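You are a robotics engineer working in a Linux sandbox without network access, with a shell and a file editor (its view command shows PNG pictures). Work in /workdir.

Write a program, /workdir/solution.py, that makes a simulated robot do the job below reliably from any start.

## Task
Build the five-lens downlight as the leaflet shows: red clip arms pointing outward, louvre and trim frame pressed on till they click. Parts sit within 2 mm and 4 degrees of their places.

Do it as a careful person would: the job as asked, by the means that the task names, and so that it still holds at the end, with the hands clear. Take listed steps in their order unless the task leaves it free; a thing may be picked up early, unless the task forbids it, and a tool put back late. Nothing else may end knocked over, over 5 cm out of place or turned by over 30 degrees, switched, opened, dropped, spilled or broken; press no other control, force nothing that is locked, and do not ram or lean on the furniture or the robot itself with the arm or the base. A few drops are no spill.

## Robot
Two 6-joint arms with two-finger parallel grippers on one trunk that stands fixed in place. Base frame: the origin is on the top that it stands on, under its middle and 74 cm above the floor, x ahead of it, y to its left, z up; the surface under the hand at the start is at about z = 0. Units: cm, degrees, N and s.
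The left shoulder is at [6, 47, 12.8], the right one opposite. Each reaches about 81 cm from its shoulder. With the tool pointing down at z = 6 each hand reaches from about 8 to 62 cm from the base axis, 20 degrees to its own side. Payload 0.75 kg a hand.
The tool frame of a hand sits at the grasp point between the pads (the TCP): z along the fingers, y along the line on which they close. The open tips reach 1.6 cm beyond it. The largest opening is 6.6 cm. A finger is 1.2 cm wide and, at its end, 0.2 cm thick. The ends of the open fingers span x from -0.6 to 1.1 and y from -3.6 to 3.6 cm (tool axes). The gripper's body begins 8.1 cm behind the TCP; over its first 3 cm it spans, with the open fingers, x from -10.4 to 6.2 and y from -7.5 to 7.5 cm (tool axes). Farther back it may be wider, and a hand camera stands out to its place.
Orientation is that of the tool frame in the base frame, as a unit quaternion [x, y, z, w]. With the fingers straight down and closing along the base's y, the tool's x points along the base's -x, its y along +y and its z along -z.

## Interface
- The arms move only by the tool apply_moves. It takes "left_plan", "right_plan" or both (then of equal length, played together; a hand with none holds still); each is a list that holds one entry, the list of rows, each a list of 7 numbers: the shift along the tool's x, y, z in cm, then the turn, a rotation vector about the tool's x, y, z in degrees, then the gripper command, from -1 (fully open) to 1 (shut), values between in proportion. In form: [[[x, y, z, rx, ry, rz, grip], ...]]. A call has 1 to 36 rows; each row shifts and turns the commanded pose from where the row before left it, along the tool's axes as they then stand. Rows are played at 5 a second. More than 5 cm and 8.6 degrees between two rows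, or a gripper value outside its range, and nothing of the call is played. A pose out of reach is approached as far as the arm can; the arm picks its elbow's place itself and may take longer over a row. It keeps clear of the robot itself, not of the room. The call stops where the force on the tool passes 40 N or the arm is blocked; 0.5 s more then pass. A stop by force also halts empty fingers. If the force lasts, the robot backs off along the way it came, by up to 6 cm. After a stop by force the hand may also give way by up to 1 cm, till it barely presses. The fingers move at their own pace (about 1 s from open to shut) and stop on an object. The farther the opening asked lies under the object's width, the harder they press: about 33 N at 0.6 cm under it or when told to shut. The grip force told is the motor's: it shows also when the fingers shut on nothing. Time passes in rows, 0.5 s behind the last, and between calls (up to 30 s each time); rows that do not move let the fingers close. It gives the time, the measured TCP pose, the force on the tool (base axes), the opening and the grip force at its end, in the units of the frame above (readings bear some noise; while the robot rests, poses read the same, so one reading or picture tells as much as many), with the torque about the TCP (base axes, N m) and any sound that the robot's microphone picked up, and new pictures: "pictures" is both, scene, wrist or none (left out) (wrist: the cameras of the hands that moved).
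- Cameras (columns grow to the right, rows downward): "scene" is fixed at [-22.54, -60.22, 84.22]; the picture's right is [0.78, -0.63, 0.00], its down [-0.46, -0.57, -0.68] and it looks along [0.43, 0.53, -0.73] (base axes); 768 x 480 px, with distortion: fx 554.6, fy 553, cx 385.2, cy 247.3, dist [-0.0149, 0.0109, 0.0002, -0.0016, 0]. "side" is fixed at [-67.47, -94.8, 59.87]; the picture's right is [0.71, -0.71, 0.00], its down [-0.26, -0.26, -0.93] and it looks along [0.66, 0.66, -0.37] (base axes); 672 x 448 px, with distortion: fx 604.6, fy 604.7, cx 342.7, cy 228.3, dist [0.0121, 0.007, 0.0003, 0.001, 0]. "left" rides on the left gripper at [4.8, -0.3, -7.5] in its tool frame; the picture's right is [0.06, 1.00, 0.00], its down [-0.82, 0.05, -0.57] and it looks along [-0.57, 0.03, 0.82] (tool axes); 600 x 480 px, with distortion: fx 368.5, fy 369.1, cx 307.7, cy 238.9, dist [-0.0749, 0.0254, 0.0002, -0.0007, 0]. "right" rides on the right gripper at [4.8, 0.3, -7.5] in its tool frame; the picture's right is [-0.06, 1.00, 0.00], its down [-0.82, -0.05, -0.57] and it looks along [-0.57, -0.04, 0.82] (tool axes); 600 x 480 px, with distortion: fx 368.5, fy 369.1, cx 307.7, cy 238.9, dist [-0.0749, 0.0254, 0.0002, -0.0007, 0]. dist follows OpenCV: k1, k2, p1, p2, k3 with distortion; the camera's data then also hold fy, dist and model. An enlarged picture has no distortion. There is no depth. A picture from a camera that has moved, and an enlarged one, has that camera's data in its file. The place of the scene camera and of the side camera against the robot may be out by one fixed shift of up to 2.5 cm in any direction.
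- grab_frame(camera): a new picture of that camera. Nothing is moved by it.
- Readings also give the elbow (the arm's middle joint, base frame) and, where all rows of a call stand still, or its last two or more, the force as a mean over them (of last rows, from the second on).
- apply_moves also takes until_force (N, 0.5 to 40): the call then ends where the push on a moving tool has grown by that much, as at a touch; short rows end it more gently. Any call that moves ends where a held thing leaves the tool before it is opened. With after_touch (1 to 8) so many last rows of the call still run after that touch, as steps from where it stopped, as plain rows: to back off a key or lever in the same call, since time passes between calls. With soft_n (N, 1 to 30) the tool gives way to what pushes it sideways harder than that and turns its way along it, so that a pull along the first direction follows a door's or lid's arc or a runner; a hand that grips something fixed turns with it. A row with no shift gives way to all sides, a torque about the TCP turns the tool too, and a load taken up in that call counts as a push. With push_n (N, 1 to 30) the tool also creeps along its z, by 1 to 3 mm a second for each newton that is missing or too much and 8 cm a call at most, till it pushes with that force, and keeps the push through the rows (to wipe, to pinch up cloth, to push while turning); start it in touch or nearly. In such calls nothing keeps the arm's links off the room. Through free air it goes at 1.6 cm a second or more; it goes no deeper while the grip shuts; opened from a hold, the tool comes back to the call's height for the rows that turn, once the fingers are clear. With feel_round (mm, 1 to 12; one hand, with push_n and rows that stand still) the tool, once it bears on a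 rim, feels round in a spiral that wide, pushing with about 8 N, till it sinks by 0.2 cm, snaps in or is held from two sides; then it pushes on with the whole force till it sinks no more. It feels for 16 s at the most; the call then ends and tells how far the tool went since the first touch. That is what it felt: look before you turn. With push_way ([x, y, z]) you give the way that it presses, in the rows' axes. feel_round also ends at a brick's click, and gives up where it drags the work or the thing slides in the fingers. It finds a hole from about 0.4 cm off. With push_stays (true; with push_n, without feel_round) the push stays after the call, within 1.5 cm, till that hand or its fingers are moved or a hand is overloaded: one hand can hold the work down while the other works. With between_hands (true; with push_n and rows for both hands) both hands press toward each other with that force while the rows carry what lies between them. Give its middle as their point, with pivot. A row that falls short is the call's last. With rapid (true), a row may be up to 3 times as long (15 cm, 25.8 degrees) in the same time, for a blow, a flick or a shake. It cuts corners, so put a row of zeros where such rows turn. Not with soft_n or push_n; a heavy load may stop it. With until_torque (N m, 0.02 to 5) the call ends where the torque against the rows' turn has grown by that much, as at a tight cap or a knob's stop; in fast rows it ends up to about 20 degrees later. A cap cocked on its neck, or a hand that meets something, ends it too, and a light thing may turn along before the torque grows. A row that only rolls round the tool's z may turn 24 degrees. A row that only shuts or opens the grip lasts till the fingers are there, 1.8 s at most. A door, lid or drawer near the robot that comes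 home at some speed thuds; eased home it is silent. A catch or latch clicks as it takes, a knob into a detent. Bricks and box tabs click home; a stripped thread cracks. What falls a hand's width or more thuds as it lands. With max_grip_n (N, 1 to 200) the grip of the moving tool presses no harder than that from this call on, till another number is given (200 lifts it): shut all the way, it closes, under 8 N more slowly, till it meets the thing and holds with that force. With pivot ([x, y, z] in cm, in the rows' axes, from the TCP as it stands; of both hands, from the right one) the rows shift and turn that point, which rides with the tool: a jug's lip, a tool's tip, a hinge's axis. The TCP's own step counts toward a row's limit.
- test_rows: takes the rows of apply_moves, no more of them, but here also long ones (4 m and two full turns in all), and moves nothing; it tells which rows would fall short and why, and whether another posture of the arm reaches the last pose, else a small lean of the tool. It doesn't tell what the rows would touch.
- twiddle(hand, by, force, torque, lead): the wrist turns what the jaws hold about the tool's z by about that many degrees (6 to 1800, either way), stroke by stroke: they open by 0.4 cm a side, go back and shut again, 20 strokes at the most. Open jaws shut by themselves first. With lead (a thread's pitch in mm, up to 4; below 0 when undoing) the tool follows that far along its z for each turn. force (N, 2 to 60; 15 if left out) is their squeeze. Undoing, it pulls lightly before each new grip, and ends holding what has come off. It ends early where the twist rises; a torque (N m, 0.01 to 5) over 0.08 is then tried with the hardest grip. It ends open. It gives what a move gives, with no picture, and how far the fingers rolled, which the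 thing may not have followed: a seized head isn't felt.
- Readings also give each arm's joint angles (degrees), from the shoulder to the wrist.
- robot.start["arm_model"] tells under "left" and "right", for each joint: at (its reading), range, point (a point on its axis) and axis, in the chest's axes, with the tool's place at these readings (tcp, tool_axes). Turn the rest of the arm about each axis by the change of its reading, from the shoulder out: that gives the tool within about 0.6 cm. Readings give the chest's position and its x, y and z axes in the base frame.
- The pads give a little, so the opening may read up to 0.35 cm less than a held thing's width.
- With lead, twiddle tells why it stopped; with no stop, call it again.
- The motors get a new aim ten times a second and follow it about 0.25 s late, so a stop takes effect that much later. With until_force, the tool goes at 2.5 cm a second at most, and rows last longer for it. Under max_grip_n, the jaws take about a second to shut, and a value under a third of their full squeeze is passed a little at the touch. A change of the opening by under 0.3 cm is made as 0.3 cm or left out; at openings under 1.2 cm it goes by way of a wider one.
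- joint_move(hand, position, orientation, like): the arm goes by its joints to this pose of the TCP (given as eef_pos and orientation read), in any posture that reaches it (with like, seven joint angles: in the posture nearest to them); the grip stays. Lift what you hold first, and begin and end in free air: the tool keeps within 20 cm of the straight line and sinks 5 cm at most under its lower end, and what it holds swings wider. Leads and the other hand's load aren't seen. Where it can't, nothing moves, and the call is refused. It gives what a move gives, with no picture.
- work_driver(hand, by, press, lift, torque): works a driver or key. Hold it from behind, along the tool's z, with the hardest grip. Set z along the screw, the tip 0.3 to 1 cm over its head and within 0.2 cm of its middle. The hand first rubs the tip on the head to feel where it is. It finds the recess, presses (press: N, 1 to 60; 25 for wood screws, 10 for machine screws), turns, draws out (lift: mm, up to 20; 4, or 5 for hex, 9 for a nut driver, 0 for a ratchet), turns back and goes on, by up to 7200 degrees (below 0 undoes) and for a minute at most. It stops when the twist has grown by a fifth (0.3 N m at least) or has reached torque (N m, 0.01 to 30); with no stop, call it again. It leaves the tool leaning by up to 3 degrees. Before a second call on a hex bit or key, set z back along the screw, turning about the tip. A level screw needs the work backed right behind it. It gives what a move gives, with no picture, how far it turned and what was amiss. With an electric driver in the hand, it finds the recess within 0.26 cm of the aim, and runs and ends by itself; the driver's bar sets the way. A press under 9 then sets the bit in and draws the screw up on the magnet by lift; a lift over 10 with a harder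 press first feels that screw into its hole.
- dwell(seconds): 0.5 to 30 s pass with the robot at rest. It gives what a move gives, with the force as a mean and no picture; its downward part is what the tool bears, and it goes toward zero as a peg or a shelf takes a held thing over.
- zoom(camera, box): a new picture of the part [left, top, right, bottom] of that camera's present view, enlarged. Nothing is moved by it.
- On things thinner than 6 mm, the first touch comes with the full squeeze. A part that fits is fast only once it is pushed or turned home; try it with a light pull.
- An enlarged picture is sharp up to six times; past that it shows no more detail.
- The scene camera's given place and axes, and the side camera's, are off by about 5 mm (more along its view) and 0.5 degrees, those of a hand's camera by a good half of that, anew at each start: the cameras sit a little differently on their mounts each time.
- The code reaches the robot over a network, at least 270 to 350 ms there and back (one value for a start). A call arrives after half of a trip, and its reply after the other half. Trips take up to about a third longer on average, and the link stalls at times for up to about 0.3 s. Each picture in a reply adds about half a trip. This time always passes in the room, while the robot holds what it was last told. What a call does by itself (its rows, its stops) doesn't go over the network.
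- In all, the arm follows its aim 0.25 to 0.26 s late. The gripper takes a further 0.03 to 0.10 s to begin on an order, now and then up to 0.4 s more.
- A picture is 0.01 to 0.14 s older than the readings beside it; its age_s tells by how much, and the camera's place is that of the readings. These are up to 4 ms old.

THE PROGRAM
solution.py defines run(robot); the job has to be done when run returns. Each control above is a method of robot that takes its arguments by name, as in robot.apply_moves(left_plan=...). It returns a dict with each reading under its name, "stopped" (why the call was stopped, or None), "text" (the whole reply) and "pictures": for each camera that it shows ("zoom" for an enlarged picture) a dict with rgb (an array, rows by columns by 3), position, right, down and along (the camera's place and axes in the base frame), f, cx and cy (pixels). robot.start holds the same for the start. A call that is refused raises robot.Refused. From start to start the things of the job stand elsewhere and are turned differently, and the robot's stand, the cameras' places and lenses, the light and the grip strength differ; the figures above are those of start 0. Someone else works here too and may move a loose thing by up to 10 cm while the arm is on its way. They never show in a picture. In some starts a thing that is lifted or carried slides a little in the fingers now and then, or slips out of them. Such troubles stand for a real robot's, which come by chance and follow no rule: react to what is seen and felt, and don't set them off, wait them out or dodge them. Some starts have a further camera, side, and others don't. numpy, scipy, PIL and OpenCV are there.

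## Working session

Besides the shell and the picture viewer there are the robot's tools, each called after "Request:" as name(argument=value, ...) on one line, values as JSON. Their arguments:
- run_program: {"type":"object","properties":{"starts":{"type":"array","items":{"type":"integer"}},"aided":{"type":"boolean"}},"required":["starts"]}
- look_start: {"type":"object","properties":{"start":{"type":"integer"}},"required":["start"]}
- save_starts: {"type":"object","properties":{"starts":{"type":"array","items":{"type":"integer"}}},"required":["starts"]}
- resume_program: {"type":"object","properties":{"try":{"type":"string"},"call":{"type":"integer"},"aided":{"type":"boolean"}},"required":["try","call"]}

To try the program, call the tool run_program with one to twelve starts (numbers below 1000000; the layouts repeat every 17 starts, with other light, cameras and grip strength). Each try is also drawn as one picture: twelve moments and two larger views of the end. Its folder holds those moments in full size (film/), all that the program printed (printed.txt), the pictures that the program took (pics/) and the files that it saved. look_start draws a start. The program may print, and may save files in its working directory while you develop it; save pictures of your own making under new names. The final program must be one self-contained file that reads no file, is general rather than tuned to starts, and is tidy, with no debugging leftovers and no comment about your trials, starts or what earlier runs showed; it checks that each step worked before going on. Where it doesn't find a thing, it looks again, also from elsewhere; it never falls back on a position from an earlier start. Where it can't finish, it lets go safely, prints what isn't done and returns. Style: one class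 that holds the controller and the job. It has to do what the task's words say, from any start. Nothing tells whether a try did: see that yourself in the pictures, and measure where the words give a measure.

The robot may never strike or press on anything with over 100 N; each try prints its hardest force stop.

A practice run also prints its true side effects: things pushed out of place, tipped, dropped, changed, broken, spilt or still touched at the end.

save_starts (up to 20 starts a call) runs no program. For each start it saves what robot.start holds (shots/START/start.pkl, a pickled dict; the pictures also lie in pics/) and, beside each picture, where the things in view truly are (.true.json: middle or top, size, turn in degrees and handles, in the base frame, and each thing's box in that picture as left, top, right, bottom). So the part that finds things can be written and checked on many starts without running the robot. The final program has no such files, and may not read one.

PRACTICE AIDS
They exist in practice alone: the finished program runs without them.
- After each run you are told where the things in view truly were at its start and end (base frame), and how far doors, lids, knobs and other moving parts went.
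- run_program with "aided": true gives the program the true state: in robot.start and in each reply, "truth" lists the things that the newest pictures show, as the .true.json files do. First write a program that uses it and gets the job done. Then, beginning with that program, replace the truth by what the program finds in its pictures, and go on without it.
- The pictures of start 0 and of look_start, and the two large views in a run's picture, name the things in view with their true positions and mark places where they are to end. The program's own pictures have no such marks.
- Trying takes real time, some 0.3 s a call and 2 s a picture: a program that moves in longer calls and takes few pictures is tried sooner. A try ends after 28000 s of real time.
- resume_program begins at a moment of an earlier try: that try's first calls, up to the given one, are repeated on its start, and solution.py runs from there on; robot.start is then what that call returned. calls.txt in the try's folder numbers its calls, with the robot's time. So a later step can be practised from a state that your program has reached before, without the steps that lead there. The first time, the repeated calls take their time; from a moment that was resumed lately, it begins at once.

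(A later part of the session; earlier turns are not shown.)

```bash
cd /workdir && cat dev/src/h_job.py
```

```text
    # ---- handling parts

    def choose_grasp(self, hand, thing, extra):
        """The best grasp, given an extra cost for each.  The thing's pose is turned to suit it."""
        poses = thing.pose @ symmetries(thing.kind)
        choices = grasps(thing.kind)[0]
        swing = np.abs(posture(hand, poses[:, None] @ choices) - self.joints(hand)).max(-1)
        cost = self.pick_costs(hand, thing) + extra + np.nan_to_num(swing) / 60
        if cost.min() == np.inf:
            raise Setback(f"the {thing.kind} cannot be gripped as planned")
        row, column = np.unravel_index(cost.argmin(), cost.shape)
        thing.pose = poses[row]
        return choices[column]

    def balk(self, hand, pose, penalty):
        """Make poses like this one less attractive from now on."""
        self.balked.append((hand, posture(hand, pose), penalty))

    def approach(self, hand, thing, extra):
        """Bring the open hand above a thing, look at it, and return the grasp for it."""
        self.make_way_for(hand)
        self.opening[hand] = min(WIDTH[thing.kind] + PLAY, FULL_GAP)
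        thing.seen_by = None
        for _ in range(8):
            grasp = self.choose_grasp(hand, thing, extra)
            line = thing.pose @ grasp @ np.array([shift(z=z) for z in np.linspace(APPROACH, -0.6, 6)])
            if thing.seen_by and norm(between(self.pose(hand), line[0]) / [1, 1, 1, 5, 5, 5]) < 3.5:
                postures = posture(hand, line)
                if np.isfinite(postures).all() and self.passable(hand, postures):
                    return grasp
                self.balk(hand, thing.pose @ grasp, 60)
            elif self.travel(hand, line[0]):
                if thing not in self.take_stock(hand):
                    self.lose(thing)
                    view = self.view(hand, self.state["pictures"][hand])
                    self.note(thing.kind, self.track(view, thing, 30), thing)
                thing.seen_by = hand
            else:
                self.balk(hand, thing.pose @ grasp, 30)
        raise Setback(f"there is no way to the {thing.kind}")

    def over_carrier(self, pose):
        """How far the fingertips of a hand at this pose are above the top of the lens carrier."""
        tips = box(-0.505, 0.505, -1.3, 1.3, 0, 0)
        return carry(inv(self.body.pose) @ pose, tips)[:, 2].min() - CARRIER_TOP

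    def pick(self, hand, thing, extra=0.0):
        """Pick a thing up, steering the fingers round it by the hand's camera."""
        kind, grasp = thing.kind, self.approach(hand, thing, extra)
        self.log("grasp", seen_from(np.eye(4), grasp))
        astray = kind == "lens" and self.on_body(thing.pose)

        def goal(height=0.0):
            pose = thing.pose @ grasp
            return shift(z=astray * max(0.35 - self.over_carrier(pose), 0)) @ pose @ shift(z=height)

        self.balk(hand, goal(), 8)  # taken back once the grasp holds
        for height in (3.0, 0.7):
            self.reach(hand, goal(height), 0.12)
            self.note(kind, self.track(self.look(hand), thing), thing)
        self.settle(hand, goal(0.35), 0.06, 4)
        if self.lower(hand, goal(), 0.15 if astray else 0.3) > 0.45:
            raise Setback(f"the fingers are blocked beside the {kind}")
        self.set_opening(hand, WIDTH[kind] - 1.0)
        thing.in_hand, thing.misses, self.held[hand] = inv(self.pose(hand)) @ thing.pose, 0, thing
        excess = self.gap(hand) - WIDTH[kind] + 0.1
        if excess < 0.2:
            thing.in_hand = squared(kind, thing.in_hand)
        if not -0.4 < excess < (0.1 if astray else 0.4 + 2 * abs(grasp[2, 1])):
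            self.let_go(hand)
            self.lose(thing)
            raise Setback(f"the fingers missed the {kind}")
        self.glide(hand, shift(z=5) @ self.pose(hand), 1.0)
        self.check_hold(hand, self.grab(hand), margin=0.03)
        self.balked.pop()
        self.last_seen = []

    def lose(self, thing):
        """Strike a thing off the list, and remember where to look for it first."""
        self.last_seen, self.mislaid = [thing.pose[:2, 3]], True
        thing.seen_by = None
        if thing in self.things:
            self.things.remove(thing)

    def let_go(self, hand):
        """Open the fingers a little and lift them clear."""
        part, self.held[hand] = self.held[hand], None
        self.note(part.kind, self.pose(hand) @ part.in_hand, part)
        self.set_opening(hand, max(WIDTH[part.kind], self.gap(hand)) + 0.9)
        self.glide(hand, shift(z=2.5) @ self.pose(hand), 0.6, rest=0)
        self.glide(hand, shift(z=4.5) @ self.pose(hand))

    def lower(self, hand, goal, stride=0.3):
        """Step down to goal, or until something bears the hand.  Returns the height that is left."""
        owed, free_aim = 0.0, self.aim[hand]
        while owed < 0.6:
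            error = between(self.pose(hand), goal)
            height = -error[2]
            if height < 0.06:
                return height
            error[2] = -min(height + 0.03, stride)
            error[3:5] -= np.clip(error[3:5], -0.4, 0.4)
            if not self.nudge(hand, error * np.r_[[owed < 0.2] * 2, 1, [owed < 0.2] * 3]):
                raise Setback("the arm was stopped")
            sunk = height - (self.pose(hand) - goal)[2, 3]
            owed = max(owed - error[2] - 1.3 * sunk, 0.0)
            if self.bearing(hand):
                break
            if sunk > 0.08:
                free_aim = self.aim[hand]
        self.play(hand, [free_aim])
        return (self.pose(hand) - goal)[2, 3]

    def press(self, hand, most, sink):
        """Push straight down, harder and harder up to most newtons, until it clicks or the hand
        has sunk by sink."""
        start, nominal, top = self.aim[hand], self.joints(hand), self.pose(hand)
        give = -np.degrees(np.degrees(jacobian(hand, nominal)[2]) / 100 / STIFFNESS)  # per newton
        trim, clicks = np.zeros(6), self.clicks
        for force in range(4, most + 1, 2):
            if not self.play(hand, [start + give * force + trim]):
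                return
            self.log("press", force, between(top, self.pose(hand)), self.state[f"{hand}_wrist_force"])
            if self.clicks > clicks or (top - self.pose(hand))[2, 3] > sink:
                break
            drift = ((self.pose(hand) - top) @ inv(WRIST_TO_PINCH))[:2, 3]
            trim += posture(hand, shift(*-drift) @ top) - nominal
        self.play(hand, np.linspace(self.aim[hand], start, 4)[1:])

    def press_home(self, part):
        """Press with both fingertips on the rim of a part that lies on its seat."""
        top = symmetries(part.kind) @ shift(z=shape_of(part.kind).high[2])
        touches = (top[:, None] @ turn(Y, [0, 6, -6, 12, -12])).reshape(-1, 4, 4)
        costs = np.array([self.pose_costs(hand, part.pose @ touches, self.assembly()) for hand in HANDS])
        row, column = np.unravel_index(costs.argmin(), costs.shape)
        hand, touch, clicks = HANDS[row], touches[column], self.clicks
        self.see_body(hand)
        self.opening[hand] = PRESSED[part.kind]
        if not self.travel(hand, part.pose @ touch @ shift(z=6)):
            raise Setback(f"there is no way to the {part.kind}")
        for height in (3.0, 0.6):
            self.note("body", self.track(self.look(hand), self.body, 21))
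            self.reach(hand, part.pose @ touch @ shift(z=height), 0.1)
        self.lower(hand, shift(z=-0.5) @ part.pose @ touch)
        self.press(hand, 36, 0.5)
        self.glide(hand, shift(z=5) @ self.pose(hand), 1.0)
        part.fast = self.clicks > clicks
        if self.inspect(hand, [part]) or not part.fast:
            raise Setback(f"the {part.kind} did not click")

    def set_down(self, hand, pose):
        """Stand the held part on the table at pose."""
        part = self.held[hand]
        if not self.travel(hand, shift(z=7) @ pose @ inv(part.in_hand)):
            self.balk(hand, pose @ inv(part.in_hand), 30)
            raise Setback(f"there is no way to set the {part.kind} down")
        self.take_stock(hand)
        self.check_hold(hand, self.state["pictures"][hand], strict=False)
        under = self.known("kit") * int(on_stands(part.kind, pose))
        if self.clearance(placed_balls(pose, part_balls(part.kind)), under, floor=-9) < 0.3:
            raise Setback("something is in the way")
        goal = pose @ inv(part.in_hand)
        self.reach(hand, shift(z=1.2) @ goal, 0.3)
        self.lower(hand, shift(z=-1.5) @ goal)
        self.let_go(hand)
        part.seen_by = None

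    def over_seat(self, hand, seat, height=0.0):
        """The hand's pose when its part is that far above a seat."""
        return self.body.pose @ seat @ shift(z=height) @ inv(self.held[hand].in_hand)

    def line_up(self, hand, seat):
        """Find the body exactly, and bring the held part over a seat.  The part hides its seat,
        so the body is seen from both sides, which also cancels errors in the hand's heading."""
        fits = []
        for pause in pauses(self.held[hand].kind):
            if fits:
                self.reach(hand, self.over_seat(hand, seat @ pause), 0.3)
            elif not self.travel(hand, self.over_seat(hand, seat @ pause)):
                self.balk(hand, self.over_seat(hand, seat, HOVER), 30)
                raise Setback("there is no way to the body")
            picture = self.grab(hand)
            self.check_hold(hand, picture)
            self.body.seen_by = None
            fits.append(self.track(self.view(hand, picture), self.body, steady=True))
            self.note("body", fits[-1]).seen_by = hand
        self.log("two sides", seen_from(fits[1], fits[2]))
        self.note("body", moved(fits[1], between(fits[1], fits[2]) / 2))
        self.reach(hand, self.over_seat(hand, seat, height=HOVER), 0.2)

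    def place(self, hand, seat):
        """Put the held part into a seat, given in the body's frame, and let go of it."""
        part, kind, clicks = self.held[hand], self.held[hand].kind, self.clicks
        self.line_up(hand, seat)
        for _ in range(4):
            self.reach(hand, self.over_seat(hand, seat, height=ENTRY[kind] + 0.38), 0.05, 0.8)
            if not self.check_hold(hand, self.grab(hand)):
                break
        else:
            part.misses += 1
            raise Setback(f"the {kind} keeps sliding in the fingers")
        self.log("entry", between(self.pose(hand), self.over_seat(hand, seat)))
        if kind == "lens":  # it is let go before the fingertips touch the carrier and jolt the others
            goal = self.over_seat(hand, seat, height=max(0.15 - self.over_carrier(self.over_seat(hand, seat)), 0.55))
            if self.lower(hand, shift(z=0.1) @ goal, 0.2) < 0.1:
                self.settle(hand, goal, 0.1, 4)
        else:
            self.lower(hand, self.over_seat(hand, seat, height=-0.15))
        self.check_hold(hand, self.grab(hand), margin=0.12)
        error = seen_from(self.body.pose @ seat, self.pose(hand) @ part.in_hand)
        self.log("lowered", error)
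        if (error[2] + 0.12 * abs(error[4]) * (kind not in SMALL) > ENTRY[kind] - 0.15
                or norm(error[:2]) > {"lens": 0.4, "clip": 0.28}.get(kind, 0.35)):
            self.glide(hand, shift(z=4) @ self.pose(hand), 0.8)
            part.misses += 1
            raise Setback(f"the {kind} did not go in")
        if kind in PRESSED and self.clicks == clicks:
            self.press(hand, 28, 0.25)
        self.let_go(hand)
        part.fast = kind in PRESSED and self.clicks > clicks
        self.set_seat(part, seat)

    # ---- checking

    def set_seat(self, part, seat):
        """Record that a part is in a seat, or with None, that it is not."""
        part.seat = seat
        self.product = assembled([thing for thing in self.things if thing.seat is not None])
        self.note("body", self.body.pose)

    def side_view(self, hand, distance=20, steep=20, anew=False, along=0.0):
        """A view of the body from the side, aimed that far along it; with anew, from somewhere
        else than last time.  None if the hand cannot get there."""
        target = standing(*self.body.pose[:2, 3], heading_of(self.body.pose), 3.0) @ shift(along)
        return self.look(hand) if self.face(hand, target, distance, steep, across=True, anew=anew) else None

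    def see_body(self, hand):
        """Find the body with a hand's camera."""
        for _ in range(3):
            if not self.search(["body"], self.last_seen):
                break
            body, view = self.body, self.side_view(hand, 20 if self.body.seen_by == hand else 26)
            if view is None:
                break
            try:
                self.note("body", self.track(view, body, 15 if body.seen_by == hand else 60))
                body.seen_by = hand
                return
            except Setback:
                if body not in self.take_stock(hand):
                    self.lose(body)
        raise Setback("the body cannot be seen")

    def judge(self, view, part):
        """How much a view speaks for a part being in its seat (above 0) or against it, and the
        best fit of the part otherwise.  None if the view does not show the seat."""
        shape = shape_of(part.kind)
        rest = assembled([thing for thing in self.things if thing.seat is not None and thing is not part])
        others = [(rest, self.body.pose)]
        found = fit(view, shape, part.pose, others, spread=(0.1, 0.5) if part.kind == "lens" else (0.3, 3.0))
        if found.share < 0.4:
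            return None
        limits = np.array([0.25, 0.25, 0.45 if part.kind in PRESSED else 0.3, 5, 6, 5])
        error = np.abs(seen_from(part.pose, found.pose) / limits).max()
        score = min(found.support - 0.48, 0.3 * (1 - error))
        self.log("judge", part.kind, round(found.support, 2), round(found.share, 2), seen_from(part.pose, found.pose))
        if part.kind == "lens":
            strays = [locate(view, shape, part.pose @ guesses, 3, others, keep=4, reaches=(4, 3, 2, 2), spread=(0.15, 4))
                      for guesses in ASTRAY[:1 if score > 0.2 else None]]
            self.log("   wedged", *[round(stray.support, 2) for stray in strays])
            stray = max((stray for stray in strays if abs(seen_from(part.pose, stray.pose)[X]) < PITCH / 2 + 0.05),
                        key=lambda stray: stray.support, default=found)
            score, found = min(score, found.support - stray.support + 0.03), stray
        elif score < 0:
            guesses = [part.pose @ shift(x, 0, z) for x, z in product((-1, 0, 1), (0.4, 1.0))]
            found = max(found, locate(view, shape, guesses, 15, others), key=lambda f: f.support)
        if score < 0.08: self.log("   stray", round(found.support, 2), seen_from(part.pose, found.pose))
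        return score, found

    def inspect(self, hand, parts, doubt=0.0):
        """Check that parts sit in their seats, if need be from two sides.  Unseats and returns
        those that don't."""
        body, verdicts, pending = self.body, {part: [] for part in parts}, parts
        steep = 50 if any(part.kind == "lens" for part in parts) else 20

        def total(part):
            return sum(score + part.fast for score, _ in verdicts[part]) - doubt

        for eye, anew in product((hand, HANDS[hand == "left"]), (False, True)):
            along = 0.6 * np.mean([part.seat[X, 3] for part in pending]) * (anew or eye != hand)
            view = self.side_view(eye, 20, steep, anew, along)
            if view is None:
                continue
            guesses = variants(view, body.pose, (-2, 0, 2), (-0.03, 0, 0.03))
            seen = locate(view, self.product, guesses, 15 if body.seen_by == eye else 45)
            if seen.support < 0.55:
                rest = assembled([thing for thing in self.things if thing.seat is not None and thing not in parts])
                seen = max(seen, locate(view, rest, guesses, 45), key=lambda found: found.support)
            self.log("inspect", round(seen.support, 2))
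            if seen.support < 0.38:
                with suppress(Setback):
                    self.see_body(eye)
                continue
            self.note("body", seen.pose).seen_by = eye
            for part in pending:
                verdict = self.judge(view, part)
                if verdict:
                    verdict[1].pose = inv(body.pose) @ verdict[1].pose
                    verdicts[part].append(verdict)
            pending = [part for part in pending if len(verdicts[part]) < 1 + (total(part) < 0.08)]
            if not pending:
                break
        wrong = [part for part in parts if total(part) < 0]
        for part in wrong:
            self.set_seat(part, None)
            best = max((found for _, found in verdicts[part]), key=lambda found: found.support, default=None)
            if best and best.support > 0.45 + doubt:
                part.pose = body.pose @ best.pose
            else:
                self.lose(part)
        return wrong

    # ---- the job

    def free_seats(self, kind):
        taken = [thing.seat[:3, 3] for thing in self.things if thing.kind == kind and thing.seat is not None]
        return [seat for seat in SEATS[kind] if all(norm(seat[:3, 3] - place) > 1 for place in taken)]

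    def to_do(self):
        return [kind for kind in SEATS for _ in self.free_seats(kind)]

    def set_up_body(self):
        """Leave the body where the arms can work on it, or clear such a place and carry it there.
        Returns whether it was moved."""
        body = self.body
        for _ in range(6):
            if body not in self.held.values():
                self.put_away()
            if not self.search(["body"], self.last_seen):
                raise Setback("the body was not found")
            site, blockers = self.choose_site()
            self.log("site", None if site is None else (site[:2, 3], heading_of(site)), [b.kind for b in blockers])
            self.site = body.pose if site is None else site
            if site is None:
                return False
            if not blockers:
                break
            self.pick(min(HANDS, key=lambda hand: self.pick_costs(hand, blockers[0]).min()), blockers[0])
        else:
            raise Setback("the place for the body could not be cleared")
        if not self.holder():
            extra = {hand: self.moving_costs(hand, site) for hand in HANDS}
            hand = min(HANDS, key=lambda hand: (self.pick_costs(hand, body) + extra[hand]).min())
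            self.pick(hand, body, extra[hand])
        hand, sites = self.holder(), site @ symmetries("body")
        self.set_down(hand, sites[self.pose_costs(hand, sites @ inv(body.in_hand), self.assembly()).argmin()])
        self.see_body(hand)
        return True

    def check_seats(self, kind, doubt):
        """See whether a part that has gone missing lies in or on a free seat."""
        places, seats = self.last_seen, self.free_seats(kind)
        strays = [Thing(kind, self.body.pose @ seat) for seat in seats]
        for stray, seat in zip(strays, seats):
            self.things.append(stray)
            self.set_seat(stray, seat)
        self.inspect(self.body.seen_by or "left", strays, doubt)
        self.last_seen, self.mislaid = places, False

    def find(self, kind):
        """Make sure that a loose part of this kind is known, unless it has fallen into its seat."""
        if not self.search(["body"], self.last_seen):
            raise Setback("the body was not found")
        if self.mislaid and not any(self.on_body(thing.pose) for thing in self.known(kind)):
            self.check_seats(kind, 0.1)
        if self.free_seats(kind) and not self.search([kind], self.last_seen):
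            self.check_seats(kind, 0.02)
            if self.free_seats(kind) and not self.known(kind):
                raise Setback(f"no {kind} was found")

    def fetch(self, kind):
        """Pick up a part of this kind, if possible with a grasp that lets it be fitted, or else
        move the body first."""
        body, options = self.body, []
        fitting = {hand: np.min([self.direct_costs(hand, kind, body.pose @ seat)
                                 for seat in self.free_seats(kind)], 0) for hand in HANDS}
        astray = [thing for thing in self.known(kind) if self.on_body(thing.pose)]
        for hand, thing in product(HANDS, astray or self.known(kind)):
            extra = np.minimum(fitting[hand], 40)
            options.append(((self.pick_costs(hand, thing) + extra).min() - (body.seen_by == hand), hand, thing, extra))
        cost, hand, thing, extra = min(options, key=lambda option: option[0])
        awkward = min(costs.min() for costs in fitting.values()) > HOPELESS or kind == "board" and cost > 39
        if awkward and self.persist(self.set_up_body):
            return
        self.log("fetch", kind, hand, round(cost, 1), thing.pose[:3, 3])
        if cost == np.inf:
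            places = [thing.pose[:2, 3] for thing in self.known(kind)]
            self.search([kind] * (len(places) + 1), places)
            raise Setback(f"the {kind} is out of reach")
        if cost < 39 and body.seen_by != hand:
            self.see_body(hand)
        self.pick(hand, thing, extra)

    def add(self, kind):
        """Fit one part of this kind, by way of the table if it needs a new grasp."""
        for _ in range(5):
            if not self.holder():
                self.find(kind)
                if not self.free_seats(kind):
                    return
                self.fetch(kind)
            if not self.holder():
                continue
            hand, body = self.holder(), self.body
            part, seats = self.held[hand], self.free_seats(kind)
            grasp = inv(part.in_hand)
            self.log("in hand", seen_from(np.eye(4), grasp), self.gap(hand))
            usable = suits(kind, grasp, spare=1.0) and part.misses < 3
            if usable and body.seen_by != hand and min(
                    self.place_costs(hand, kind, body.pose @ seat, grasp[None]).min() for seat in seats) < HOPELESS:
                self.see_body(hand)
            cost = np.array([self.place_costs(hand, kind, body.pose @ seat, grasp[None])[:, 0] for seat in seats])
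            if usable and cost.min() < HOPELESS:
                cost += np.abs(symmetries(kind, True)[:, 0, 1]) * 3
                number, variant = np.unravel_index(cost.argmin(), cost.shape)
                self.place(hand, seats[number] @ symmetries(kind, True)[variant])
                last = kind in SMALL and not self.free_seats(kind)
                due = [thing for thing in self.assembly() if thing is part or last and thing.kind in SMALL]
                if self.inspect(hand, due):
                    raise Setback(f"not everything sits right after fitting the {kind}")
                return
            self.set_down(hand, self.choose_rest(hand, seats))
        raise Setback(f"no grasp of the {kind} lets it be fitted")

    def next_step(self):
        """Do what comes next in the leaflet's order, given what is done."""
        part = self.holder() and self.held[self.holder()]
        loose = [thing for thing in self.assembly() if thing.kind in PRESSED and not thing.fast]
        if part is self.body:
            self.set_up_body()
        elif part and part.kind != self.undone()[0]:
            self.put_away()
        elif loose:
            self.press_home(loose[0])
        else:
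            self.add(self.to_do()[0])

    def undone(self):
        return [thing.kind for thing in self.assembly() if thing.kind in PRESSED and not thing.fast] + self.to_do()

    def recover(self):
        """After a setback, lift the hands clear and forget what they no longer hold."""
        for hand in HANDS:
            part = self.held[hand]
            if self.dropped(hand):
                self.held[hand] = None
                self.lose(part)
                self.last_seen = [self.pose(hand)[:2, 3]]
            if self.pose(hand)[2, 3] < 9:
                self.glide(hand, shift(z=10 - self.pose(hand)[2, 3]) @ self.pose(hand), 1.0)

    def look_anew(self):
        """Forget the loose things, in case one of them was mistaken, and look for them again."""
        for thing in self.things:
            thing.evidence = 0.0
        self.things = [thing for thing in self.things if thing.kind not in SEATS or thing.seat is not None
                       or self.carried(thing) or self.on_body(thing.pose)]
        self.balked = []
        self.look_round()

    def persist(self, step, *arguments, tries=7):
        """Carry out a step, and try it again after a setback."""
        for attempt in range(tries):
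            try:
                if attempt == 4:
                    self.look_anew()
                return step(*arguments)
            except Setback as setback:
                print(f"Setback: {setback}.")
                self.recover()
                if attempt == tries - 1:
                    raise

    def put_away(self):
        """Set down whatever is still held, gently, wherever there is room."""
        hand = self.holder()
        if hand:
            self.set_down(hand, self.choose_rest(hand, []))

    def build(self):
        """Do the whole job, and say what is left undone if that proves impossible."""
        with suppress(Setback):
            self.persist(self.survey)
            self.persist(self.search, ["body"] + self.to_do())
            self.persist(self.set_up_body)
            for _ in range(30):
                if self.undone():
                    self.persist(self.next_step)
        with suppress(Setback):
            self.persist(self.put_away, tries=3)
        for hand in HANDS:
            self.park(hand)
        print("Not done: " + ", ".join(self.undone()) if self.undone() else "The downlight is built.")

    def log(self, *words):
        pass


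def run(robot):
    Downlight(robot).build()
```

```bash
cd /workdir && cat dev/src/a_head.py dev/src/e_motion.py
```

```text
"""Assemble the five-lens downlight with two arms and their hand cameras.

Lengths are in cm, angles in degrees, and poses are 4 x 4 matrices in the base
frame.  A hand's pose is that of its pinch frame: the origin lies between the
very ends of the fingers, z points up to the wrist and x towards the camera.
A part's frame has x along its length and z up, as it stands in the product.
"""
import re
from contextlib import suppress
from dataclasses import dataclass
from functools import lru_cache
from itertools import product
from types import SimpleNamespace

import cv2
import numpy as np
from numpy.linalg import inv, norm
from scipy.linalg import null_space
from scipy.spatial import ConvexHull
from scipy.spatial.transform import Rotation

X, Y, Z = 0, 1, 2
HANDS = ("left", "right")


# ---------------------------------------------------------------- rigid motions

def shift(x=0.0, y=0.0, z=0.0):
    pose = np.eye(4)
    pose[:3, 3] = x, y, z
    return pose


def turn(axis, degrees):
    """A turn about X, Y or Z, or a stack of them for an array of angles."""
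    angle = np.radians(degrees)
    pose = np.tile(np.eye(4), np.shape(angle) + (1, 1))
    i, j = (axis + 1) % 3, (axis + 2) % 3
    pose[..., i, i] = pose[..., j, j] = np.cos(angle)
    pose[..., j, i] = np.sin(angle)
    pose[..., i, j] = -np.sin(angle)
    return pose


def moved(pose, step):
    """The pose after a shift and a turn about its origin, both in base axes."""
    result = shift(*(pose[:3, 3] + step[:3]))
    result[:3, :3] = Rotation.from_rotvec(step[3:], degrees=True).as_matrix() @ pose[:3, :3]
    return result


def between(start, end):
    """The step for which moved(start, step) is end."""
    rotation = Rotation.from_matrix(end[:3, :3] @ start[:3, :3].T)
    return np.r_[end[:3, 3] - start[:3, 3], rotation.as_rotvec(degrees=True)]


def seen_from(frame, pose):
    """The step from frame to pose, in the frame's own axes."""
    return between(np.eye(4), inv(frame) @ pose)


def carry(pose, points):
    """Points of a frame (or of a stack of frames) in the outer frame."""
    return points @ np.swapaxes(pose[..., :3, :3], -1, -2) + pose[..., None, :3, 3]


def tilt_of(pose):
    return np.degrees(np.arccos(np.clip(pose[..., 2, 2], -1, 1)))


def heading_of(pose):
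    return np.degrees(np.arctan2(pose[1, 0], pose[0, 0]))


def standing(x, y, heading, z=0.0):
    return shift(x, y, z) @ turn(Z, heading)


# ------------------------------------------------------------------------- arms

SHOULDER = {"left": (6.0, 47.0, 12.8), "right": (6.0, -47.0, 12.8)}
ELBOW = (6.0, 0.0, 30.0)
FOREARM = 30.0
TOOL_TO_PINCH = shift(0.365, 0, 1.65) @ turn(X, 180)
WRIST_TO_PINCH = shift(19.97) @ turn(Y, 90) @ TOOL_TO_PINCH
# Turned further inwards than this, the waist brings the arm against its own foot.
JOINT_LOW = {"left": [-75, -60, -68, -150, 12, -171], "right": [-48, -60, -68, -150, 12, -171]}
JOINT_HIGH = {"left": [48, 68, 84, 150, 123, 171], "right": [75, 68, 84, 150, 123, 171]}
DEAD_BAND = np.array([0.33, 0.7, 0.5, 0.1, 0.1, 0.3])  # lost to friction, each way
STIFFNESS = np.array([43.0, 265.0, 227.0, 10.0, 37.0, 10.0])  # N m per radian
FULL_GAP = 6.6

# Balls (x, y, z, radius) that cover the links, each in its link's frame.
UPPER_ARM_BALLS = np.array([[0, 0, z, 4.5] for z in (10, 16, 22)]
                           + [[x, y, 30, 3.2] for x in (0.5, 6) for y in (-2.5, 2.5)])
FOREARM_BALLS = np.array([[x, 0, 0, 4.0] for x in (5, 10, 15, 20, 25, 30)])
GRIPPER_BALLS = np.array(
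    [[-0.4, y, 12.0, 2.7] for y in (-5, -2, 2, 5)]
    + [[x, y, 12.2, 2.7] for x in (-4.5, -8.2) for y in (-1.5, 1.5)]
    + [[4.0, 0, 11.0, 2.2], [-0.4, 0, 16.5, 3.5], [-5.0, 0, 16.0, 3.0]])


def link_poses(hand, joints):
    """Poses of upper arm, forearm and hand for one posture or a stack of them."""
    q = np.moveaxis(joints, -1, 0)
    upper = shift(*SHOULDER[hand]) @ turn(Z, q[0]) @ turn(Y, q[1])
    fore = upper @ shift(*ELBOW) @ turn(Y, q[2])
    wrist = fore @ shift(FOREARM) @ turn(X, q[3]) @ turn(Y, q[4]) @ turn(X, q[5])
    return upper, fore, wrist @ WRIST_TO_PINCH


def hand_pose(hand, joints):
    return link_poses(hand, joints)[2]


def posture(hand, pose, reached=False):
    """Elbow-up joint angles for hand poses; NaN where they are out of reach, unless
    the arm is known to have reached them."""
    wrist = pose @ inv(WRIST_TO_PINCH)
    x, y, z = np.moveaxis(wrist[..., :3, 3] - SHOULDER[hand], -1, 0)
    out, upper = np.hypot(x, y), norm(ELBOW)
    span = np.hypot(out, z)
    cosine = (upper ** 2 + span ** 2 - FOREARM ** 2) / (2 * upper * span)
    rise = np.arctan2(z, out) + np.arccos(np.where(cosine < 1, cosine, 1 if reached else np.nan))
    waist = np.degrees(np.arctan2(y, x))
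    shoulder = np.degrees(np.arctan2(ELBOW[2], ELBOW[0]) - rise)
    dip = -np.degrees(np.arctan2(z - upper * np.sin(rise), out - upper * np.cos(rise)))
    m = turn(Y, -dip) @ turn(Z, -waist) @ wrist
    angles = [np.arctan2(m[..., 1, 0], -m[..., 2, 0]), np.arccos(np.clip(m[..., 0, 0], -1, 1)),
              np.arctan2(m[..., 0, 1], m[..., 0, 2])]
    return np.stack([waist, shoulder, dip - shoulder, *np.degrees(angles)], -1)


def joint_room(hand, joints):
    """Degrees left to the nearest joint limit; negative beyond it or out of reach."""
    room = np.minimum(joints - JOINT_LOW[hand], JOINT_HIGH[hand] - joints).min(-1)
    return np.nan_to_num(room, nan=-1.0)


def jacobian(hand, joints):
    """The hand's step for one degree of each joint."""
    poses = hand_pose(hand, joints + np.vstack([np.zeros(6), np.eye(6) * 1e-3]))
    return np.array([between(poses[0], pose) for pose in poses[1:]]).T * 1e3


def placed_balls(pose, balls):
    centres = carry(pose, balls[:, :3])
    return np.concatenate([centres, np.broadcast_to(balls[:, 3:], centres[..., :1].shape)], -1)


def arm_balls(hand, joints, extra=None):
    """Balls that cover an arm, and extra ones that ride in its hand."""
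    riding = GRIPPER_BALLS if extra is None else np.vstack([GRIPPER_BALLS, extra])
    links = zip(link_poses(hand, joints), (UPPER_ARM_BALLS, FOREARM_BALLS, riding))
    return np.concatenate([placed_balls(pose, balls) for pose, balls in links], -2)


def finger_corners(gap, side, low, high):
    """Corners of a stretch of a finger, which widens towards the wrist."""
    return np.array([[x, side * (gap / 2 + y), z] for z in (low, high)
                     for x in (-0.505 - 0.164 * z, 0.505 + 0.229 * z)
                     for y in (0, 0.15 + 0.327 * z)])


def finger_balls(gap):
    """Small balls that line both fingers."""
    balls = []
    for side, z in product((1, -1), (0.1, 0.5, 1.0, 1.7, 2.6, 4.0, 6.0, 8.0)):
        radius = min(0.08 + 0.165 * z, 1.0)
        for x in np.linspace(radius - 0.505 - 0.164 * z, 0.505 + 0.229 * z - radius, 3):
            balls.append([x, side * (gap / 2 + radius), z, radius])
    return np.array(balls)


# ------------------------------------------------------------- controller and job

SIDE_WALL, FRONT_WALL = 57.5, 64.0  # the arms keep inside these
MAST_BALLS = np.array([[0, 0, 2.5, 6.0]] + [[-0.27 * z, 0, z, 3.8] for z in range(8, 70, 4)])
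FOOT_BALLS = np.array([[x, y, z, r] for x, y, _ in SHOULDER.values() for z, r in ((0, 8), (12, 8.5))])
PARKED = {"left": standing(32, 44, 180, 22), "right": standing(32, -47, 180, 22)}
SITE_BALLS = np.array([[x, 0, 2, 3.2 if abs(x) < 8 else 2.0] for x in range(-10, 11, 2)])
APPROACH = 9.0  # a part is first looked at from this far above its grasp
PLAY = 1.3  # the fingers open this much wider than the part
HOVER = 3.0  # a part is lined up this far above its seat
AWAY = {"left": np.array([-0.5, -1, 0]), "right": np.array([-0.5, 1, 0])}  # where reach runs out
HOPELESS = 100  # moves that cost this much are not tried


def pauses(kind):
    """Where a held part pauses on its way into a seat, far enough aside for the camera to see
    the body below it."""
    aside = 2.0 + 0.75 * WIDTH[kind]
    first = shift(-5, 1.5 * aside) if kind == "clip" else shift(0, aside)
    return first @ shift(z=HOVER + 3.5), shift(0, aside, HOVER), shift(0, -aside, HOVER)


@dataclass(eq=False)
class Thing:
    """Something on the table.  A part has a pose in the hand while it is held, and
    a seat in the body's frame once it is fitted."""
    kind: str
    pose: np.ndarray
    in_hand: np.ndarray = None
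    seat: np.ndarray = None
    fast: bool = False  # whether it has clicked
    seen_by: str = None  # the hand that has last seen it from close by
    evidence: float = 0.0  # how well a picture has matched it where it is
    misses: int = 0  # failed attempts to fit it with its present grasp


class Setback(Exception):
    """An attempt went wrong in a way that another attempt may put right."""


class Downlight:
    """Drives the two arms and builds the downlight step by step."""

    def __init__(self, robot):
        self.robot = robot
        self.state = robot.start
        self.random = np.random.default_rng(0)
        self.offsets = {hand: np.zeros(6) for hand in HANDS}  # true joint angles less read ones
        self.doubt = {hand: np.diag([0.5, 0.6, 0.8, 2.5, 2.5, 3.0]) ** 2 for hand in HANDS}
        self.aim = {hand: self.joints(hand) for hand in HANDS}  # commanded joint angles
        self.slack = {hand: np.zeros(6) for hand in HANDS}
        self.aim_known = {hand: False for hand in HANDS}
        self.opening = {hand: FULL_GAP for hand in HANDS}
        self.mount = {}
        self.held = {hand: None for hand in HANDS}
        self.clicks = 0  # how many have been heard
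        self.balked = []  # (hand, posture, penalty) of moves that have gone wrong
        self.things = []
        self.body = Thing("body", np.eye(4))
        self.site = np.eye(4)  # where the body is to stand
        self.last_seen = []  # where to look first for something that has gone missing
        self.mislaid = False  # whether a part that has gone missing may lie on the body
        self.product = shape_of("body")  # the body with all that has been fitted to it

    # ---- readings

    def joints(self, hand):
        tool = shift(*self.state[f"{hand}_eef_pos"])
        tool[:3, :3] = Rotation.from_quat(self.state[f"{hand}_orientation"]).as_matrix()
        return posture(hand, tool @ TOOL_TO_PINCH, reached=True) + self.offsets[hand]

    def pose(self, hand):
        return hand_pose(hand, self.joints(hand))

    def gap(self, hand):
        return self.state[f"{hand}_finger_gap"]

    def bearing(self, hand):
        """Whether the hand rests on something, by more force than friction could account for."""
        return self.state[f"{hand}_wrist_force"][Z] > 22

    # ---- moving

    def rows(self, hand, postures):
        commands = np.array([self.aim[hand], *postures]) - self.offsets[hand]
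        tools = hand_pose(hand, commands) @ inv(TOOL_TO_PINCH)
        grip = 1 - 2 * self.opening[hand] / FULL_GAP
        return [[*map(float, seen_from(a, b)), grip] for a, b in zip(tools, tools[1:])]

    def play(self, hand, postures, rest=1, **options):
        """Lead the command through postures.  Returns False if the call was cut short."""
        postures = list(postures)
        postures += [postures[-1] if postures else self.aim[hand]] * rest
        for first in range(0, len(postures), 36):
            batch = postures[first:first + 36]
            lag = self.aim[hand] - self.joints(hand)
            plan = {f"{hand}_plan": [self.rows(hand, batch)]}
            try:
                self.state = self.robot.apply_moves(**plan, **options)
            except self.robot.Refused as refusal:
                raise Setback("a move was refused") from refusal
            self.clicks += bool(re.search("heard:.*(snap|click)", self.state["text"]))
            if self.state["stopped"] or "out of reach" in self.state["text"]:
                self.aim[hand], self.slack[hand] = self.joints(hand), np.zeros(6)
                self.aim_known[hand] = False
                return False
            self.aim[hand] = batch[-1]
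            taken_up = batch[-1] - self.joints(hand) - lag
            self.slack[hand] = np.clip(self.slack[hand] + taken_up, -DEAD_BAND, DEAD_BAND)
        return True

    def reset_aim(self, hand):
        """Command the pose that the hand has, since rows only ever add to the command."""
        joints = self.joints(hand)
        try:
            self.state = self.robot.joint_move(hand=hand, position=self.state[f"{hand}_eef_pos"],
                                               orientation=self.state[f"{hand}_orientation"])
        except self.robot.Refused:
            return
        self.aim[hand], self.aim_known[hand] = joints, True

    def lead(self, hand, change):
        """What each joint's command needs in addition to get over its friction."""
        share = np.clip(np.abs(change) / [0.04, 0.08, 0.08, 0.08, 0.08, 0.12], 0, 1) ** 2
        return share * (DEAD_BAND * np.sign(change) - self.slack[hand]) * [1, 1, 1, 0, 0, 1]

    def glide(self, hand, goal, pace=1.5, rest=1, **options):
        """Move the measured pose along a straight line to goal, pace cm to a row."""
        here = self.pose(hand)
        step = between(here, goal)
        count = int(max(norm(step[:3]) / pace, norm(step[3:]) / (3 * pace))) + 1
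        line = np.array([moved(here, step * n / count) for n in range(1, count + 1)])
        changes = posture(hand, line) - self.joints(hand)
        if np.isnan(changes).any() or np.abs(np.diff(changes, axis=0, prepend=0)).max() > 30:
            return False
        return self.play(hand, self.aim[hand] + self.lead(hand, changes[-1]) + changes, rest, **options)

    def nudge(self, hand, error):
        """One small move that takes out an error, above all in x, y and heading."""
        weights = np.array([30, 30, 10, 1, 1, 5.0])
        rates = jacobian(hand, self.joints(hand)) * weights[:, None]
        change = np.linalg.solve(rates.T @ rates + np.diag([1, 8, 4, 1, 1, 0.2]), rates.T @ (weights * error))
        return self.play(hand, [self.aim[hand] + self.lead(hand, change) + change * [1, 1, 1, 0.8, 0.8, 1]])

    def settle(self, hand, goal, within=0.06, tries=8):
        """Nudge the hand until it rests on goal.  Returns whether it does."""
        for _ in range(tries):
            error = between(self.pose(hand), goal)
            if norm(error[:2]) < within and np.all(
                    np.abs(error[2:]) < np.array([0.0, 0.7, 0.7, 0.1]) + 2 * within):
                return True
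            error[2:5] -= np.clip(error[2:5], [-0.04, -0.4, -0.4], [0.04, 0.4, 0.4])
            before = self.aim[hand]
            if norm(error[:3]) > 2 or norm(error[3:]) > 6 or not self.nudge(hand, error):
                return False
            if self.bearing(hand):
                self.play(hand, [before])
                return False
        return False

    def reach(self, hand, goal, within=0.15, pace=1.5):
        """Glide to goal and settle there."""
        if not self.glide(hand, goal, pace):
            raise Setback("the arm was stopped")
        self.settle(hand, goal, within)
        if norm(between(self.pose(hand), goal)[:3]) > 0.3 + 2 * within:
            raise Setback("the arm fell short")

    def set_opening(self, hand, opening):
        self.opening[hand] = float(np.clip(opening, 0, FULL_GAP))
        self.play(hand, [], rest=2)

    # ---- keeping clear

    def carried(self, thing):
        return (thing if thing.seat is None else self.body) in self.held.values()

    def clearance(self, balls, ignore=(), floor=0.0):
        """Least distance from balls to the table and the things on it."""
        centres, radii = balls[..., :3], balls[..., 3]
        room = centres[..., 2] - floor
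        for thing in self.things:
            if thing not in ignore and not self.carried(thing):
                for planes in bounds_of(thing.kind):
                    planes = planes @ inv(thing.pose)
                    room = np.minimum(room, (centres @ planes[:, :3].T + planes[:, 3]).max(-1))
        return (room - radii).min(-1)

    def arm_room(self, hand, joints, extra=None, ignore=(), floor=0.0, other_parked=False):
        """Least distance from an arm to the room, the things and the rest of the robot."""
        result = np.full(joints.shape[:-1], -9.0)
        possible = joint_room(hand, joints - self.offsets[hand]) >= 0
        balls = arm_balls(hand, joints[possible], extra)
        other = HANDS[hand == "left"]
        other_joints = posture(other, PARKED[other]) if other_parked else self.joints(other)
        trunk = np.vstack([MAST_BALLS, arm_balls(other, other_joints, finger_balls(5)[::8])])
        room = self.clearance(balls, ignore, floor)
        room = np.minimum(room, ([FRONT_WALL, SIDE_WALL] - balls[..., :2] - balls[..., 3:]).min((-1, -2)))
        for mine, fixed in ((balls, trunk), (balls[..., len(UPPER_ARM_BALLS) + 1:, :], FOOT_BALLS)):
            square = ((mine[..., :3] ** 2).sum(-1)[..., None] + (fixed[:, :3] ** 2).sum(-1)
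                      - 2 * mine[..., :3] @ fixed[:, :3].T)
            apart = np.sqrt(np.maximum(square, 0)) - mine[..., 3:] - fixed[:, 3]
            room = np.minimum(room, apart.min((-1, -2)))
        result[possible] = room
        return result

    def load_balls(self, hand):
        """Balls round the fingertips and round what they hold, with a margin."""
        balls = np.array([[0, side * self.gap(hand) / 2, z, 1.5] for side in SIDES for z in (1, 5)])
        part = self.held[hand]
        return np.vstack([balls, placed_balls(part.in_hand, part_balls(part.kind))]) if part else balls

    def routes(self, hand, start, end):
        """Lists of postures that lead clear of everything from start to end, shortest first."""
        extra = self.load_balls(hand)

        def room(joints):
            return self.arm_room(hand, joints, extra, floor=2.5)

        def clear(a, b):
            line = room(np.linspace(a, b, int(np.abs(b - a).max() / 3) + 3))
            return line.min() >= min(0.5, line[0] - 0.3, line[-1] - 0.3)

        start = np.clip(start, *(np.add(limit[hand], self.offsets[hand]) + margin
                                 for limit, margin in ((JOINT_LOW, 0.01), (JOINT_HIGH, -0.01))))
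        if clear(start, end):
            yield [end]
        middle = (start + end) / 2
        for size in (8, 20, 40):
            detours = middle + self.random.normal(size=(120, 6)) * size * [1, 1, 1, 0.6, 0.6, 2]
            detours = detours[room(detours) > 2]
            for via in detours[np.argsort(norm(detours - middle, axis=1))][:25]:
                if clear(start, via) and clear(via, end):
                    yield [via, end]
        for _ in range(150):
            vias = np.array([start, end]) + self.random.normal(size=(2, 6)) * [15, 20, 25, 10, 20, 30]
            if room(vias).min() > 2 and clear(start, vias[0]) and clear(*vias) and clear(vias[1], end):
                yield [*vias, end]

    @staticmethod
    def path(hand, corners, pace):
        """Postures along straight joint moves, with the hand no more than pace cm apart."""
        postures = []
        for a, b in zip(corners, corners[1:]):
            time = np.linspace(0, 1, 41)
            line = hand_pose(hand, a + (b - a) * time[:, None])
            steps = np.array([between(p, q) for p, q in zip(line, line[1:])])
            cost = np.maximum((norm(steps[:, :3], axis=1) + 0.03 * norm(steps[:, 3:], axis=1)) / pace,
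                              norm(steps[:, 3:], axis=1) / 7.5)
            total = np.r_[0, np.cumsum(cost + 1e-6)]
            marks = np.cumsum([0.4, 0.7] + [1.0] * int(max(total[-1] - 1, 0)) + [0.7, 0.35])
            share = np.interp(marks / marks[-1] * total[-1], total, time)
            postures += list(a + (b - a) * share[:, None])
        return postures

    def passable(self, hand, postures):
        """Whether the robot's own check lets the hand follow postures."""
        stride = len(postures) // 35 + 1
        rows = self.rows(hand, postures[::-1][::stride][::-1])
        try:
            return "fall short" not in self.robot.test_rows(**{f"{hand}_plan": [rows]})["text"]
        except self.robot.Refused:
            return False

    def travel(self, hand, goal):
        """Bring the hand through free air to goal.  Returns whether it got there."""
        if not self.aim_known[hand]:
            self.reset_aim(hand)
        start, end = self.aim[hand], posture(hand, goal)
        if joint_room(hand, end - self.offsets[hand]) < 0:
            return False
        for _, route in zip(range(6), self.routes(hand, start, end)):
            postures = self.path(hand, [start, *route], 3.0 if self.held[hand] else 4.5)
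            if self.passable(hand, postures):
                if not self.play(hand, postures, rest=2):
                    return False
                last = end - [start, *route][-2]
                self.slack[hand] = np.where(np.abs(last) > 2, DEAD_BAND * np.sign(last), self.slack[hand])
                return True
        return False

    def park(self, hand):
        there = norm(between(self.pose(hand), PARKED[hand]) / [1, 1, 1, 3, 3, 3]) < 6
        return there or self.travel(hand, PARKED[hand])

    def make_way_for(self, hand):
        if not self.park(HANDS[hand == "left"]):
            raise Setback("the other arm could not make way")
```

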